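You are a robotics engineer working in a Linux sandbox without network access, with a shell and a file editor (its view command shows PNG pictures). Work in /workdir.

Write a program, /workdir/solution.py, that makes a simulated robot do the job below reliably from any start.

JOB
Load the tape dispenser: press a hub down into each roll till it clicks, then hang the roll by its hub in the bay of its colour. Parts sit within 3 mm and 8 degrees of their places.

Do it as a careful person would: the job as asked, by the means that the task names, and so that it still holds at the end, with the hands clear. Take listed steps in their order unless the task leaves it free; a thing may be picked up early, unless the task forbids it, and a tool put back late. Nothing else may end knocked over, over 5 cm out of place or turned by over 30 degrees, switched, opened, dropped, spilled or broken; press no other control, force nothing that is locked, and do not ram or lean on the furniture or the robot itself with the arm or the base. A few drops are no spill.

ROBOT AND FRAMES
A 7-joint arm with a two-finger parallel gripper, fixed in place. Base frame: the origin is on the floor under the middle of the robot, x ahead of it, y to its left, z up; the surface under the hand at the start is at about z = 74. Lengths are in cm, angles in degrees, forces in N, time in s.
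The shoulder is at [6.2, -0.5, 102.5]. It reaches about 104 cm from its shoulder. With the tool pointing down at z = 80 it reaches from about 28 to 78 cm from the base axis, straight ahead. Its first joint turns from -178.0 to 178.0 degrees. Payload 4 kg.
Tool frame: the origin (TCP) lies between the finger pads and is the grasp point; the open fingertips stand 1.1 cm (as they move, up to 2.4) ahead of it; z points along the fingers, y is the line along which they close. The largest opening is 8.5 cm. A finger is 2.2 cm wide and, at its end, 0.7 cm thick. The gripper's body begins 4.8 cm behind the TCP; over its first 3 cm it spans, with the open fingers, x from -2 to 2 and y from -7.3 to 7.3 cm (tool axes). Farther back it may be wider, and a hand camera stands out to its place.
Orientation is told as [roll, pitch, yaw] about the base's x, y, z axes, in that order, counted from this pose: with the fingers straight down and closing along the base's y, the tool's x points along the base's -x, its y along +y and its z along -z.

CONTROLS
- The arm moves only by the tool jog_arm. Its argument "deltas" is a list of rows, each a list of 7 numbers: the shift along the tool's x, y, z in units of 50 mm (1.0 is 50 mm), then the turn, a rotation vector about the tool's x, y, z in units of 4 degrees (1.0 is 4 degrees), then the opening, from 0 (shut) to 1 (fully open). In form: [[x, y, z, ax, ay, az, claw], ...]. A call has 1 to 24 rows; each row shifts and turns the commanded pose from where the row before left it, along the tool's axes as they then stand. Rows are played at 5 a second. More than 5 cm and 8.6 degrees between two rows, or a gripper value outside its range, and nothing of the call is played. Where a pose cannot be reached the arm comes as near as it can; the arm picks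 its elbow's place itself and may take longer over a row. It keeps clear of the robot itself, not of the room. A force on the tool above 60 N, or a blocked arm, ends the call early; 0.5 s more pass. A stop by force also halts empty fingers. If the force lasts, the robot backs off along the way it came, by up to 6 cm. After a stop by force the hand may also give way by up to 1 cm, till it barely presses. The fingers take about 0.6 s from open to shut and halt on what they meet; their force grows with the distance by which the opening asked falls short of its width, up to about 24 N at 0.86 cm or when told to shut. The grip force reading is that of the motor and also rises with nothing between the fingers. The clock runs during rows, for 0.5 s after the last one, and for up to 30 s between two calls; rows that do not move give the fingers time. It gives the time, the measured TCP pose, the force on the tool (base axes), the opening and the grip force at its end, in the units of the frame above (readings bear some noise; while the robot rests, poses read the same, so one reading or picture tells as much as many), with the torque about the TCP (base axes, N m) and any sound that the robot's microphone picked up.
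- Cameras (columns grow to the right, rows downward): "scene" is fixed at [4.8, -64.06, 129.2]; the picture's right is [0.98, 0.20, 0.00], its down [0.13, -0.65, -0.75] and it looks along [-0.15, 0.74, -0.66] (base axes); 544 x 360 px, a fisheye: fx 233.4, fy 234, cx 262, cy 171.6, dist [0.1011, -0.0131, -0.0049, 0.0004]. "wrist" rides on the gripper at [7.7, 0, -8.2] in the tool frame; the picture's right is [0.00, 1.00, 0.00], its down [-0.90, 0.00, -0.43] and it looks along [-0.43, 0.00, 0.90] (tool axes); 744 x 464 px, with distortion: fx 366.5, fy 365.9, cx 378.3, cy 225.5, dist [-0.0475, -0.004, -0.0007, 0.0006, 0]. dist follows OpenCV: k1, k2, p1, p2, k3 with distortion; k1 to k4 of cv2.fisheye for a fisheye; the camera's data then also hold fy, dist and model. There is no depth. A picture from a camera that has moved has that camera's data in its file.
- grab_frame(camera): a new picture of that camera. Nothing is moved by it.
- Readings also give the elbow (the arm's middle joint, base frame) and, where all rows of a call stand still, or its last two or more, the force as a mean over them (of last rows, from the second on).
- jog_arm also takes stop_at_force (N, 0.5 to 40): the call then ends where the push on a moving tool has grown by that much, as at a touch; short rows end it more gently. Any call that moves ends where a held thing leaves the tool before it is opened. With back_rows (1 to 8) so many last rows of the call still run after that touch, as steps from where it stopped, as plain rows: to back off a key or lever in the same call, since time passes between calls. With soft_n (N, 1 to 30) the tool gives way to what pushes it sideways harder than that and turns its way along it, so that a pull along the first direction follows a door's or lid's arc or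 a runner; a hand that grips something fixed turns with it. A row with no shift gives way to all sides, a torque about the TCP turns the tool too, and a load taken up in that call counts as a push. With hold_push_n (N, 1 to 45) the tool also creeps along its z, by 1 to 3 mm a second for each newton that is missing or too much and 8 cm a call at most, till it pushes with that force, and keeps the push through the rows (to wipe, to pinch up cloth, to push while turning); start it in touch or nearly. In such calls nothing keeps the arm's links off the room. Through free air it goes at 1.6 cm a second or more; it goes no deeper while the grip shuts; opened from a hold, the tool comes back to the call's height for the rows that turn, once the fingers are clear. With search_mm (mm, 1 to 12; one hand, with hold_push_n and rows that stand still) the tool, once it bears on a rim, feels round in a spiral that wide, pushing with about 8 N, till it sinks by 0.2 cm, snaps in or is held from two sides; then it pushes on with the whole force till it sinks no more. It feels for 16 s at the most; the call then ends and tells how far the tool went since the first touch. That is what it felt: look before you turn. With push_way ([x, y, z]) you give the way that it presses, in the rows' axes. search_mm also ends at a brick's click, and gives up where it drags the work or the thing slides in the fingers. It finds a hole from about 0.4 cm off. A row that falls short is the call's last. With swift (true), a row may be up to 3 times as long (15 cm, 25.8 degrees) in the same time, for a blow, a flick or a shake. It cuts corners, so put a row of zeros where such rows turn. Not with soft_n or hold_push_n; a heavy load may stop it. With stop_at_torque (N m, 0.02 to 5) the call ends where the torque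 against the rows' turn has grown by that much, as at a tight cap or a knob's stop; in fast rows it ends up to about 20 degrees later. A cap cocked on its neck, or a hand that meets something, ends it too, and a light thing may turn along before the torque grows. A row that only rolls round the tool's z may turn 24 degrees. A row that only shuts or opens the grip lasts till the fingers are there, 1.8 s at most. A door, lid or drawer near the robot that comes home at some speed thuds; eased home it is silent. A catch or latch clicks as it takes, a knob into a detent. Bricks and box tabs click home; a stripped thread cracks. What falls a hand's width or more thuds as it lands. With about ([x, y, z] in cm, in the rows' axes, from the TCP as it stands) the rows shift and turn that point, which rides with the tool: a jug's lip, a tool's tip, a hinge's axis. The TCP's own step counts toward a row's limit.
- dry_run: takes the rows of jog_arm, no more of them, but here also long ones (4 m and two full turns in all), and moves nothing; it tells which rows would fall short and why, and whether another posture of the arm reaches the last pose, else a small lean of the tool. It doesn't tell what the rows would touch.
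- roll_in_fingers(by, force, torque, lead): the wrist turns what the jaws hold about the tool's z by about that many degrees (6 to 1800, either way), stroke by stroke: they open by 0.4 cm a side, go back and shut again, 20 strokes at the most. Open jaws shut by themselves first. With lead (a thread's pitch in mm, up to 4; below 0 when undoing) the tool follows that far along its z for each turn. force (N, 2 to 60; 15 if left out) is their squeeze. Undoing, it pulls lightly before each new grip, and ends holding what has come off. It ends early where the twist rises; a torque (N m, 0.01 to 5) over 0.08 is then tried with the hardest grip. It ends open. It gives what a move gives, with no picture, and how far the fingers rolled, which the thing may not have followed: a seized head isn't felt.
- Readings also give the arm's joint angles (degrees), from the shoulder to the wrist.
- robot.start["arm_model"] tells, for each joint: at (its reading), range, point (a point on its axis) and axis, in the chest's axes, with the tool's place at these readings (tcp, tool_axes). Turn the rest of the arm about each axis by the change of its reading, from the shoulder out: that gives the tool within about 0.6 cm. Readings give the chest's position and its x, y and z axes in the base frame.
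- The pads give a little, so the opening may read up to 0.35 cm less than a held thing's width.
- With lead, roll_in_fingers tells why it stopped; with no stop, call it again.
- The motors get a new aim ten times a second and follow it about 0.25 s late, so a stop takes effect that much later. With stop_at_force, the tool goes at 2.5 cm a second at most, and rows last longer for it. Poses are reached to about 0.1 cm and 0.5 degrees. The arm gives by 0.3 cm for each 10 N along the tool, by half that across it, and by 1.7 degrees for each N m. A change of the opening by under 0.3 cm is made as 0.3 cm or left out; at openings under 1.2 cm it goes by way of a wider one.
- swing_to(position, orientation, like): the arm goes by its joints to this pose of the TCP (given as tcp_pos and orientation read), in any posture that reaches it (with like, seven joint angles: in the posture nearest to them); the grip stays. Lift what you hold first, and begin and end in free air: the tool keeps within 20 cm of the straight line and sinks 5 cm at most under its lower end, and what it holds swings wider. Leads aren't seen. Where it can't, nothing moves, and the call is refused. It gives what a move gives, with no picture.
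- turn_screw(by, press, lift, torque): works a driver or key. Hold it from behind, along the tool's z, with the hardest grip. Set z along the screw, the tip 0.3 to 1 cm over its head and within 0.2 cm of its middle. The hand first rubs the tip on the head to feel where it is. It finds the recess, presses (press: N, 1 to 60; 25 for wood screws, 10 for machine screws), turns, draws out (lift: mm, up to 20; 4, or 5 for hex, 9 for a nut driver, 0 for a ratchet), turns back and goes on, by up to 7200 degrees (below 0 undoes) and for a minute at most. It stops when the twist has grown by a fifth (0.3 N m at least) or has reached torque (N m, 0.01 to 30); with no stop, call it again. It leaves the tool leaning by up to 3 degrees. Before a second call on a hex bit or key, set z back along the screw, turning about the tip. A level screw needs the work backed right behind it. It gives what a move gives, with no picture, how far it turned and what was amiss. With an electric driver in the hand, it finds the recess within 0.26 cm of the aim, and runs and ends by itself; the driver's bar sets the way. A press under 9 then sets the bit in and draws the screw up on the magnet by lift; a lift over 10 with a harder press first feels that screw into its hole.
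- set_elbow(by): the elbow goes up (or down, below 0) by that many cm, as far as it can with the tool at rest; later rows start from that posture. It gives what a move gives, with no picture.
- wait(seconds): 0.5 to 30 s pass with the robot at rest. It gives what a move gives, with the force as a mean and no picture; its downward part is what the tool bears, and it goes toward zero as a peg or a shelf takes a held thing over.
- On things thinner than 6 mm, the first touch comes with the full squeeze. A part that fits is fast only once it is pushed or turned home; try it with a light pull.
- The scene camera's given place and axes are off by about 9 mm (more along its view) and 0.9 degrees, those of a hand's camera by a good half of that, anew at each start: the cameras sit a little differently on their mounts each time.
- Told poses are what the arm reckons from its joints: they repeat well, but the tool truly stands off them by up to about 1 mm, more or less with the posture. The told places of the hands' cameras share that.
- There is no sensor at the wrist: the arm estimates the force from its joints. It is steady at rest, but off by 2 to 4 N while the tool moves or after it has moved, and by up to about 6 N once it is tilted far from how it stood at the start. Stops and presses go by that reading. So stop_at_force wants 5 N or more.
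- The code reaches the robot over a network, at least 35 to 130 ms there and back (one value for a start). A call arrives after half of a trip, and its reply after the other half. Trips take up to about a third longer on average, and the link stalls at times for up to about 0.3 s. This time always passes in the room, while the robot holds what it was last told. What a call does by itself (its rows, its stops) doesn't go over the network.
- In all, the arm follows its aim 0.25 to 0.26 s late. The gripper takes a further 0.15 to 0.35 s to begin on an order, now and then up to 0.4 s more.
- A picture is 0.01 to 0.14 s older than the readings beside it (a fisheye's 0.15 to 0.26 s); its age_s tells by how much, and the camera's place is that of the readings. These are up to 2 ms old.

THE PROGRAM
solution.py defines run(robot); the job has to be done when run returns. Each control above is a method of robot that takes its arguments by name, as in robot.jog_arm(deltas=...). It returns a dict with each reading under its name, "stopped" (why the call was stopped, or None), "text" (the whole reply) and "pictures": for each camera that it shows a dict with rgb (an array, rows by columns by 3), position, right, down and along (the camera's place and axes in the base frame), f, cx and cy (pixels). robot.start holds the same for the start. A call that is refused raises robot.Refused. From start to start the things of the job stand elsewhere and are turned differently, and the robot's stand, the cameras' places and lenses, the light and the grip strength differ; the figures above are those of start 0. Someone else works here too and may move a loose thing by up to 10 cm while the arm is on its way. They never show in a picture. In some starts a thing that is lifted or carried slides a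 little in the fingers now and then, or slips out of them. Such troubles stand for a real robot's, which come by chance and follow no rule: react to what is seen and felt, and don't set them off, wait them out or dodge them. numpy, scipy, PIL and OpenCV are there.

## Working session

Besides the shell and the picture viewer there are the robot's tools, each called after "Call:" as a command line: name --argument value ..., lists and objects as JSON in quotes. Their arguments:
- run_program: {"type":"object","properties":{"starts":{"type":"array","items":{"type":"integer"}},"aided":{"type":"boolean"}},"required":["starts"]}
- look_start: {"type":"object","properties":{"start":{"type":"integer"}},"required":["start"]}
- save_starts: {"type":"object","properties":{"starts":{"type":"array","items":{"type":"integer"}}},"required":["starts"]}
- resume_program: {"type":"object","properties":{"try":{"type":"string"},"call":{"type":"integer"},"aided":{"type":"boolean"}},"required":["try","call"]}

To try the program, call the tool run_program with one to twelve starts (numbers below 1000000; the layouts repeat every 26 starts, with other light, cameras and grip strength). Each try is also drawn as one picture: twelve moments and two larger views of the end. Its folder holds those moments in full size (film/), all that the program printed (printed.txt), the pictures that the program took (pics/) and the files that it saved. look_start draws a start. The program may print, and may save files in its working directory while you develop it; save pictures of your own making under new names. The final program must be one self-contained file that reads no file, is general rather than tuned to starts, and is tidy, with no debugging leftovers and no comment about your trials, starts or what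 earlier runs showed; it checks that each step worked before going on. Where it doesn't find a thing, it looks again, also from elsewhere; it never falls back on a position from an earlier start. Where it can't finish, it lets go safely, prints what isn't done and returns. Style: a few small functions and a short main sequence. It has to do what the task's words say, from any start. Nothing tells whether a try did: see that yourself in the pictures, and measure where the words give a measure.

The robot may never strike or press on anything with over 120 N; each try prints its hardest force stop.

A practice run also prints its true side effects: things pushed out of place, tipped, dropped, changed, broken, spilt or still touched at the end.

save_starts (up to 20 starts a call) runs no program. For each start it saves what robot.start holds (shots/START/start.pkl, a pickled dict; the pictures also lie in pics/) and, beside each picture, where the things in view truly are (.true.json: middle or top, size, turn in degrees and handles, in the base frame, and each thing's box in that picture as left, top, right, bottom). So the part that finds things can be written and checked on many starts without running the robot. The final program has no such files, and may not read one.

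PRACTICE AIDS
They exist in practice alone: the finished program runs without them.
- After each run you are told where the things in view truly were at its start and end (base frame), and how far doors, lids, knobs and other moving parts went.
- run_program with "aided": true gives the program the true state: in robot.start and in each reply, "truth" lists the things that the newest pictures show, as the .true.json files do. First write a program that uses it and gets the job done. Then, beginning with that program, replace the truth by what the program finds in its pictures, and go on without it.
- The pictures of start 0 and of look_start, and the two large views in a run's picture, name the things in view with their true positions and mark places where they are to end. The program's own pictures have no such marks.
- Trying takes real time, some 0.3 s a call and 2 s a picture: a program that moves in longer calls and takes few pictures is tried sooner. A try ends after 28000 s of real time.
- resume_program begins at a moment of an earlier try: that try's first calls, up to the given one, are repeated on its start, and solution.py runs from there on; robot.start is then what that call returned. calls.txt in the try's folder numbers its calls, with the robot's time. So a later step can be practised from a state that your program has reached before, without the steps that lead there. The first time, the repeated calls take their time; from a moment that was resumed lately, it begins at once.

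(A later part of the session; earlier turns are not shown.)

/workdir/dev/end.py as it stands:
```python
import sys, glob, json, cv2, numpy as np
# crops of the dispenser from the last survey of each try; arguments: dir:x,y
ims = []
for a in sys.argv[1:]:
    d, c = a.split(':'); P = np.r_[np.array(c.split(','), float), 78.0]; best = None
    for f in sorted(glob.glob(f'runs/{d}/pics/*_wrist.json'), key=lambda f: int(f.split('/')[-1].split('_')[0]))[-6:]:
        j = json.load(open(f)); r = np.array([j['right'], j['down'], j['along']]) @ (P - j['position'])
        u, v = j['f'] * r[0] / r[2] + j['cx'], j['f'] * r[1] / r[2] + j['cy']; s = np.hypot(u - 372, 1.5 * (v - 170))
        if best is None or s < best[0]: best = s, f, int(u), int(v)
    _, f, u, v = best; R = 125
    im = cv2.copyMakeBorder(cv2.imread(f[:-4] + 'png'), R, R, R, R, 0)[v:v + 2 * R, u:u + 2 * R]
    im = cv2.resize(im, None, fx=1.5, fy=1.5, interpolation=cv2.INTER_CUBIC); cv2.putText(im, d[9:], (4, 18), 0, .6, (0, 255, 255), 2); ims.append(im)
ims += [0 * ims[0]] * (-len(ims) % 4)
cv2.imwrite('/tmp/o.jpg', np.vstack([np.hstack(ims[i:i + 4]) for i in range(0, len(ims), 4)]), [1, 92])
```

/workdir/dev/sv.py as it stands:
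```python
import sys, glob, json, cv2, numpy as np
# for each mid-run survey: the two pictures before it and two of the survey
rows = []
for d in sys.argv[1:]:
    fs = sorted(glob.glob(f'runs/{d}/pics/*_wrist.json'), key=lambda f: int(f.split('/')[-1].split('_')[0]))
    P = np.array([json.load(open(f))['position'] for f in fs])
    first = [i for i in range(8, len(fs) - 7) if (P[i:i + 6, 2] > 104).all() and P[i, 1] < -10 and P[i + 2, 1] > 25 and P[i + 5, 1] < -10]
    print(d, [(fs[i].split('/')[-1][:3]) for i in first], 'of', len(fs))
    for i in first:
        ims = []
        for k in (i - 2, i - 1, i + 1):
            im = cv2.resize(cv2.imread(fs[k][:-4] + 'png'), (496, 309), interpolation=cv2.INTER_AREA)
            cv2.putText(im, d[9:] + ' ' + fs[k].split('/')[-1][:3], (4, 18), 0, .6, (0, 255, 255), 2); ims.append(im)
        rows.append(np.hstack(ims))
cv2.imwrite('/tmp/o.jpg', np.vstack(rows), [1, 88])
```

Call:
run_program --starts '[1019,1020,1021,1022,1023,1024,1025]'

```text
start 1019: the program ran to its end; ended at 838 s after 333 calls; force stops 0; side effects: none; picture: runs/030_start1019/film.png
truly, at the start (base frame, cm): tape dispenser middle [66.7, 15.9, 77.1], turned 44.0 degrees; cream tape roll middle [72.3, 41.9, 77.1], turned -96.0 degrees; red tape roll middle [63.1, 42.8, 77.1], turned -96.0 degrees; blue tape roll middle [71.3, 32.7, 77.1], turned -96.0 degrees; green tape roll middle [62.2, 33.7, 77.1], turned -96.0 degrees; tape hub middle [59.7, -2.9, 77.2], turned -96.0 degrees; tape hub middle [55.8, -22.5, 75.4], turned -165.0 degrees; tape hub middle [72.0, -1.0, 75.9], turned 18.0 degrees; tape hub middle [70.5, -15.9, 75.9], turned -134.0 degrees; roll block middle [67.2, 37.8, 75.4], turned -96.0 degrees
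truly, at the end (base frame, cm): tape dispenser middle [66.8, 15.9, 77.1], turned 44.0 degrees; cream tape roll middle [59.7, 11.6, 78.8], turned -46.0 degrees; red tape roll middle [63.5, 15.3, 78.8], turned 134.0 degrees; blue tape roll middle [67.5, 19.1, 78.8], turned 134.0 degrees; green tape roll middle [71.3, 22.8, 78.8], turned 134.0 degrees; tape hub middle [71.3, 22.8, 78.8], turned 134.0 degrees; tape hub middle [63.5, 15.3, 78.8], turned 134.0 degrees; tape hub middle [67.5, 19.1, 78.8], turned 134.0 degrees; tape hub middle [59.7, 11.6, 78.8], turned -46.0 degrees; hub block middle [62.6, -6.5, 75.3], turned -96.0 degrees; sticky pad middle [61.9, -48.7, 76.2], turned -90.0 degrees; red mini frame middle [71.9, -51.5, 74.7], turned -90.0 degrees; sticky pad middle [61.9, -54.9, 76.2], turned -90.0 degrees
All four rolls hang in their bays.

start 1020: the program ran to its end; ended at 609 s after 265 calls; force stops 0; side effects: none; picture: runs/030_start1020/film.png
truly, at the start (base frame, cm): tape dispenser middle [70.1, 12.6, 77.1], turned 111.0 degrees; cream tape roll middle [72.4, 40.1, 77.1], turned -90.0 degrees; red tape roll middle [63.2, 40.1, 77.1], turned -90.0 degrees; blue tape roll middle [72.5, 30.9, 77.1], turned -90.0 degrees; green tape roll middle [63.3, 30.9, 77.1], turned -90.0 degrees; tape hub middle [55.3, -8.6, 75.9], turned -160.0 degrees; tape hub middle [61.7, -28.3, 75.3], turned -44.0 degrees; tape hub middle [71.3, -5.7, 77.2], turned -90.0 degrees; tape hub middle [71.4, -12.3, 77.2], turned -90.0 degrees; roll block middle [67.8, 35.5, 75.4], turned -90.0 degrees
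truly, at the end (base frame, cm): tape dispenser middle [70.1, 12.6, 77.1], turned 111.0 degrees; cream tape roll middle [71.3, 4.4, 78.8], turned 21.0 degrees; red tape roll middle [69.4, 9.3, 78.8], turned 21.0 degrees; blue tape roll middle [67.4, 14.5, 78.8], turned 21.0 degrees; green tape roll middle [65.4, 19.5, 78.8], turned 21.0 degrees; tape hub middle [71.3, 4.4, 78.8], turned 21.0 degrees; tape hub middle [65.4, 19.5, 78.8], turned -159.0 degrees; tape hub middle [67.4, 14.5, 78.8], turned 21.0 degrees; tape hub middle [69.4, 9.3, 78.8], turned 21.0 degrees; hub block middle [68.0, -9.0, 75.3], turned -90.0 degrees; sticky pad middle [66.9, -53.7, 76.2], turned -90.0 degrees
All four rolls hang in their bays.

start 1021: the program ran to its end; ended at 980 s after 410 calls; force stops 0; side effects: none; picture: runs/030_start1021/film.png
truly, at the start (base frame, cm): tape dispenser middle [60.8, 8.7, 77.1], turned -172.0 degrees; cream tape roll middle [64.6, 35.5, 77.1], turned -92.0 degrees; red tape roll middle [55.4, 35.9, 77.1], turned -92.0 degrees; blue tape roll middle [64.2, 26.4, 77.1], turned -92.0 degrees; green tape roll middle [55.0, 26.7, 77.1], turned -92.0 degrees; tape hub middle [49.0, -9.7, 75.9], turned 166.0 degrees; tape hub middle [46.5, -28.6, 75.3], turned -171.0 degrees; tape hub middle [65.8, -12.1, 76.0], turned 43.0 degrees; tape hub middle [65.4, -18.3, 76.3], turned 0.0 degrees; roll block middle [59.8, 31.1, 75.4], turned -92.0 degrees
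truly, at the end (base frame, cm): tape dispenser middle [60.8, 8.7, 77.1], turned -172.0 degrees; cream tape roll middle [69.0, 8.1, 78.8], turned 98.0 degrees; red tape roll middle [63.6, 7.3, 78.8], turned 98.0 degrees; blue tape roll middle [58.3, 6.6, 78.8], turned 98.0 degrees; green tape roll middle [53.1, 5.8, 78.8], turned 98.0 degrees; tape hub middle [58.3, 6.6, 78.8], turned -82.0 degrees; tape hub middle [63.6, 7.3, 78.8], turned 98.0 degrees; tape hub middle [69.0, 8.1, 78.8], turned 98.0 degrees; tape hub middle [53.1, 5.8, 78.8], turned -82.0 degrees; hub block middle [58.1, -13.3, 75.3], turned -92.0 degrees; dispenser leaflet middle [84.5, 7.6, 87.9], turned -92.0 degrees; green craft board middle [66.9, 8.3, 74.3], turned -92.0 degrees; sticky pad middle [56.9, -53.7, 76.2], turned -90.0 degrees
Looking again: the thing is not in the fingers.
All four rolls hang in their bays.

start 1022: the program ran to its end; ended at 619 s after 268 calls; force stops 0; side effects: none; picture: runs/030_start1022/film.png
truly, at the start (base frame, cm): tape dispenser middle [63.8, 10.0, 77.1], turned -94.0 degrees; cream tape roll middle [67.1, 37.0, 77.1], turned -94.0 degrees; red tape roll middle [57.9, 37.6, 77.1], turned -94.0 degrees; blue tape roll middle [66.5, 27.8, 77.1], turned -94.0 degrees; green tape roll middle [57.3, 28.5, 77.1], turned -94.0 degrees; tape hub middle [46.5, -5.4, 75.9], turned -6.0 degrees; tape hub middle [46.4, -10.9, 75.9], turned -53.0 degrees; tape hub middle [62.6, -8.6, 77.2], turned -94.0 degrees; tape hub middle [62.1, -15.2, 77.2], turned -94.0 degrees
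truly, at the end (base frame, cm): tape dispenser middle [63.8, 10.1, 77.1], turned -94.0 degrees; cream tape roll middle [66.2, 18.0, 78.8], turned 176.0 degrees; red tape roll middle [65.8, 12.6, 78.8], turned 176.0 degrees; blue tape roll middle [65.5, 7.2, 78.8], turned -4.0 degrees; green tape roll middle [65.0, 1.8, 78.8], turned 176.0 degrees; tape hub middle [65.0, 1.8, 78.8], turned -4.0 degrees; tape hub middle [65.8, 12.6, 78.8], turned 176.0 degrees; tape hub middle [65.5, 7.2, 78.8], turned -4.0 degrees; tape hub middle [66.2, 18.0, 78.8], turned 176.0 degrees; hub block middle [59.1, -11.7, 75.3], turned -94.0 degrees; dispenser leaflet middle [86.1, 8.5, 87.9], turned -94.0 degrees; green craft board middle [68.6, 9.7, 74.3], turned -94.0 degrees; sticky pad middle [56.9, -53.7, 76.2], turned -90.0 degrees
All four rolls hang in their bays.

start 1023: the program ran to its end; ended at 982 s after 422 calls; force stops 0; side effects: none; picture: runs/030_start1023/film.png
truly, at the start (base frame, cm): tape dispenser middle [62.9, 4.8, 77.1], turned 32.0 degrees; cream tape roll middle [66.5, 33.3, 77.1], turned -83.0 degrees; red tape roll middle [57.3, 32.2, 77.1], turned -83.0 degrees; blue tape roll middle [67.6, 24.2, 77.1], turned -83.0 degrees; green tape roll middle [58.5, 23.0, 77.1], turned -83.0 degrees; tape hub middle [52.5, -12.2, 75.9], turned 170.0 degrees; tape hub middle [55.2, -23.8, 75.9], turned 145.0 degrees; tape hub middle [69.3, -7.7, 75.9], turned 113.0 degrees; tape hub middle [68.6, -27.4, 75.3], turned -128.0 degrees; hub block middle [67.9, -16.0, 75.3], turned -83.0 degrees
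truly, at the end (base frame, cm): tape dispenser middle [62.9, 4.8, 77.1], turned 32.0 degrees; cream tape roll middle [55.0, 2.0, 78.8], turned -57.0 degrees; red tape roll middle [59.6, 4.9, 78.8], turned 122.0 degrees; blue tape roll middle [64.2, 7.7, 78.8], turned 122.0 degrees; green tape roll middle [68.7, 10.6, 78.8], turned 122.0 degrees; tape hub middle [64.2, 7.7, 78.8], turned -58.0 degrees; tape hub middle [68.7, 10.6, 78.8], turned 122.0 degrees; tape hub middle [59.6, 4.9, 78.8], turned -58.0 degrees; hub block middle [67.9, -16.0, 75.3], turned -83.0 degrees; green craft board middle [73.1, 6.8, 74.3], turned -83.0 degrees; dispenser leaflet middle [90.6, 8.9, 87.9], turned -83.0 degrees; sticky pad middle [61.9, -53.7, 76.2], turned -90.0 degrees
Looking again: the thing is not in the fingers.
Looking again: the thing is not in the fingers.
Looking again: the thing is not in the fingers.
All four rolls hang in their bays.

start 1024: the program ran to its end; ended at 794 s after 329 calls; force stops 0; side effects: none; picture: runs/030_start1024/film.png
truly, at the start (base frame, cm): tape dispenser middle [64.0, 11.9, 77.1], turned 22.0 degrees; cream tape roll middle [71.6, 42.9, 77.1], turned -94.0 degrees; red tape roll middle [62.4, 43.5, 77.1], turned -94.0 degrees; blue tape roll middle [70.9, 33.7, 77.1], turned -94.0 degrees; green tape roll middle [61.8, 34.3, 77.1], turned -94.0 degrees; tape hub middle [53.2, -3.5, 75.9], turned -175.0 degrees; tape hub middle [61.0, -13.9, 75.9], turned -65.0 degrees; tape hub middle [67.2, -2.7, 77.2], turned -94.0 degrees; tape hub middle [70.2, -15.9, 75.7], turned -62.0 degrees; green craft board middle [73.1, 15.6, 74.3], turned -94.0 degrees; hub block middle [63.7, -5.8, 75.3], turned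 -94.0 degrees; roll block middle [66.7, 38.6, 75.4], turned -94.0 degrees
truly, at the end (base frame, cm): tape dispenser middle [64.0, 11.9, 77.1], turned 22.0 degrees; cream tape roll middle [55.8, 10.6, 78.8], turned -68.0 degrees; red tape roll middle [60.8, 12.6, 78.8], turned -68.0 degrees; blue tape roll middle [65.8, 14.5, 78.8], turned 112.0 degrees; green tape roll middle [70.9, 16.6, 78.8], turned 112.0 degrees; tape hub middle [55.8, 10.6, 78.8], turned 112.0 degrees; tape hub middle [60.8, 12.6, 78.8], turned 112.0 degrees; tape hub middle [65.8, 14.5, 78.8], turned 112.0 degrees; tape hub middle [70.9, 16.6, 78.8], turned 112.0 degrees; hub block middle [63.7, -5.8, 75.3], turned -94.0 degrees; sticky pad middle [61.9, -48.7, 76.2], turned -90.0 degrees; red mini frame middle [71.9, -51.5, 74.7], turned -90.0 degrees; sticky pad middle [61.9, -54.9, 76.2], turned -90.0 degrees
All four rolls hang in their bays.

start 1025: the program ran to its end; ended at 636 s after 279 calls; force stops 0; side effects: none; picture: runs/030_start1025/film.png
truly, at the start (base frame, cm): tape dispenser middle [60.2, 13.2, 77.1], turned -90.0 degrees; cream tape roll middle [61.4, 40.3, 77.1], turned -90.0 degrees; red tape roll middle [52.2, 40.2, 77.1], turned -90.0 degrees; blue tape roll middle [61.4, 31.1, 77.1], turned -90.0 degrees; green tape roll middle [52.2, 31.0, 77.1], turned -90.0 degrees; tape hub middle [53.8, -5.6, 77.2], turned -90.0 degrees; tape hub middle [56.4, -21.5, 75.3], turned -101.0 degrees; tape hub middle [68.8, -2.7, 75.9], turned 24.0 degrees; tape hub middle [65.6, -12.5, 75.9], turned 69.0 degrees; hub block middle [57.2, -8.9, 75.3], turned -90.0 degrees; green craft board middle [65.0, 13.2, 74.3], turned -90.0 degrees
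truly, at the end (base frame, cm): tape dispenser middle [60.2, 13.2, 77.1], turned -90.0 degrees; cream tape roll middle [61.9, 21.3, 78.8], turned 1.0 degrees; red tape roll middle [62.0, 15.8, 78.8], turned 0.0 degrees; blue tape roll middle [62.0, 10.5, 78.8], turned 0.0 degrees; green tape roll middle [62.0, 5.0, 78.8], turned 0.0 degrees; tape hub middle [61.9, 21.3, 78.8], turned -179.0 degrees; tape hub middle [62.0, 5.0, 78.8], turned -180.0 degrees; tape hub middle [62.0, 10.5, 78.8], turned 180.0 degrees; tape hub middle [62.0, 15.8, 78.8], turned -180.0 degrees; hub block middle [57.2, -8.8, 75.3], turned -90.0 degrees; sticky pad middle [56.9, -43.7, 76.2], turned -90.0 degrees; red mini frame middle [66.9, -46.5, 74.7], turned -90.0 degrees; sticky pad middle [56.9, -49.9, 76.2], turned -90.0 degrees; green mini frame middle [77.9, -46.5, 74.7], turned -90.0 degrees; dispenser leaflet middle [82.6, 13.4, 87.9], turned -90.0 degrees; green craft board middle [65.0, 13.2, 74.3], turned -90.0 degrees
All four rolls hang in their bays.
```

```bash
cd /workdir && md5sum solution.py final_v1.py runs/030_start1025/solution.py && python dev/end.py 029_start1012:75.4,10 029_start1013:59.5,15 029_start1014:69.2,7 029_start1015:68.5,-1 029_start1016:62.2,11.5 029_start1017:65,7.6 029_start1018:74,3 030_start1019:65.7,17 030_start1020:68.6,12 030_start1021:61,7 030_start1022:65.4,10 030_start1023:62,6 030_start1024:63.4,13.4 030_start1025:61.7,13.2 && cp /tmp/o.jpg /tmp/ends.jpg && python dev/sv.py 029_start1018 030_start1021 030_start1023 && python -c "
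import cv2; im=cv2.imread('/tmp/o.jpg'); cv2.imwrite('/tmp/slips.jpg', cv2.resize(im,None,fx=.8,fy=.8,interpolation=cv2.INTER_AREA)); print(im.shape)"
```

```text
21b4bfa4474067c17103d1ed78a82264  solution.py
21b4bfa4474067c17103d1ed78a82264  final_v1.py
21b4bfa4474067c17103d1ed78a82264  runs/030_start1025/solution.py
029_start1018 ['266', '331', '365'] of 104
030_start1021 ['167'] of 94
030_start1023 ['171', '360', '392'] of 105
(2163, 1488, 3)
```

View /tmp/ends.jpg

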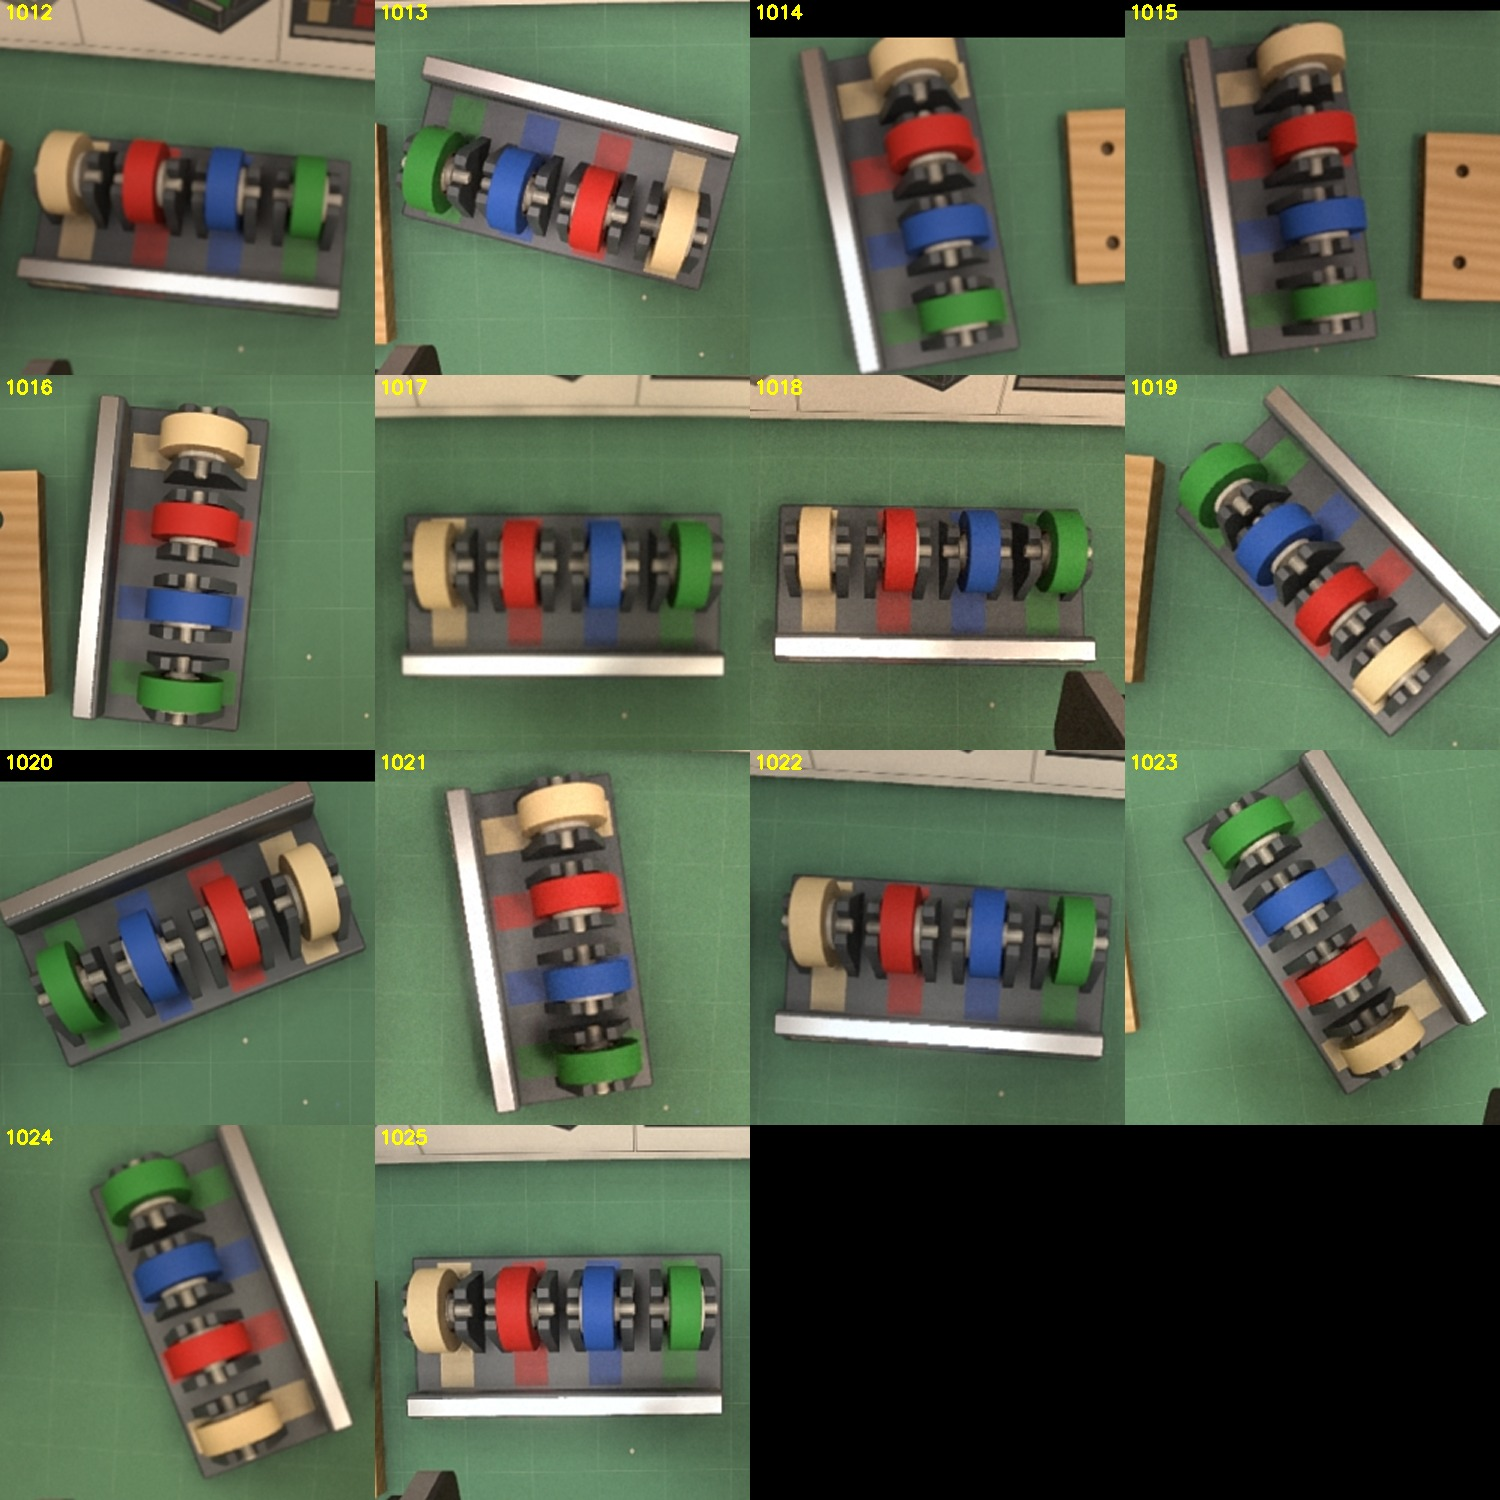

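View /tmp/slips.jpg

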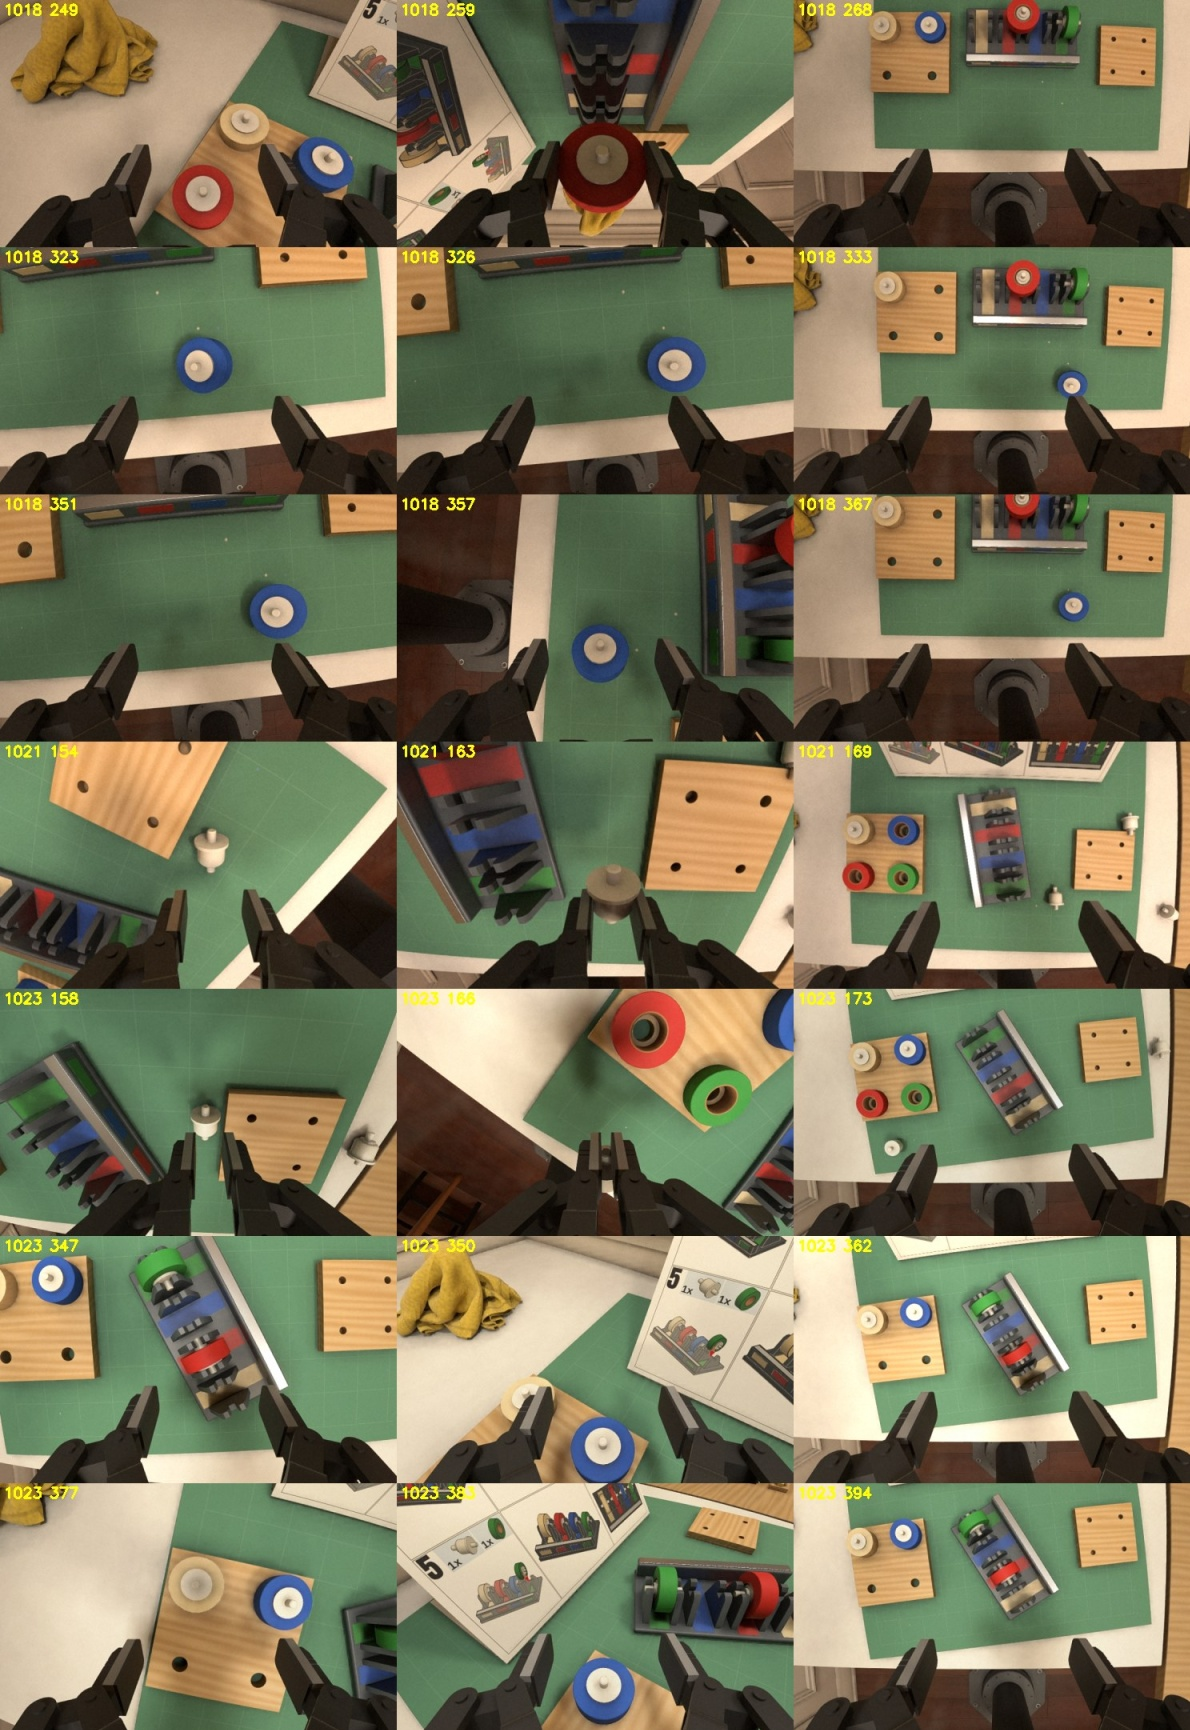

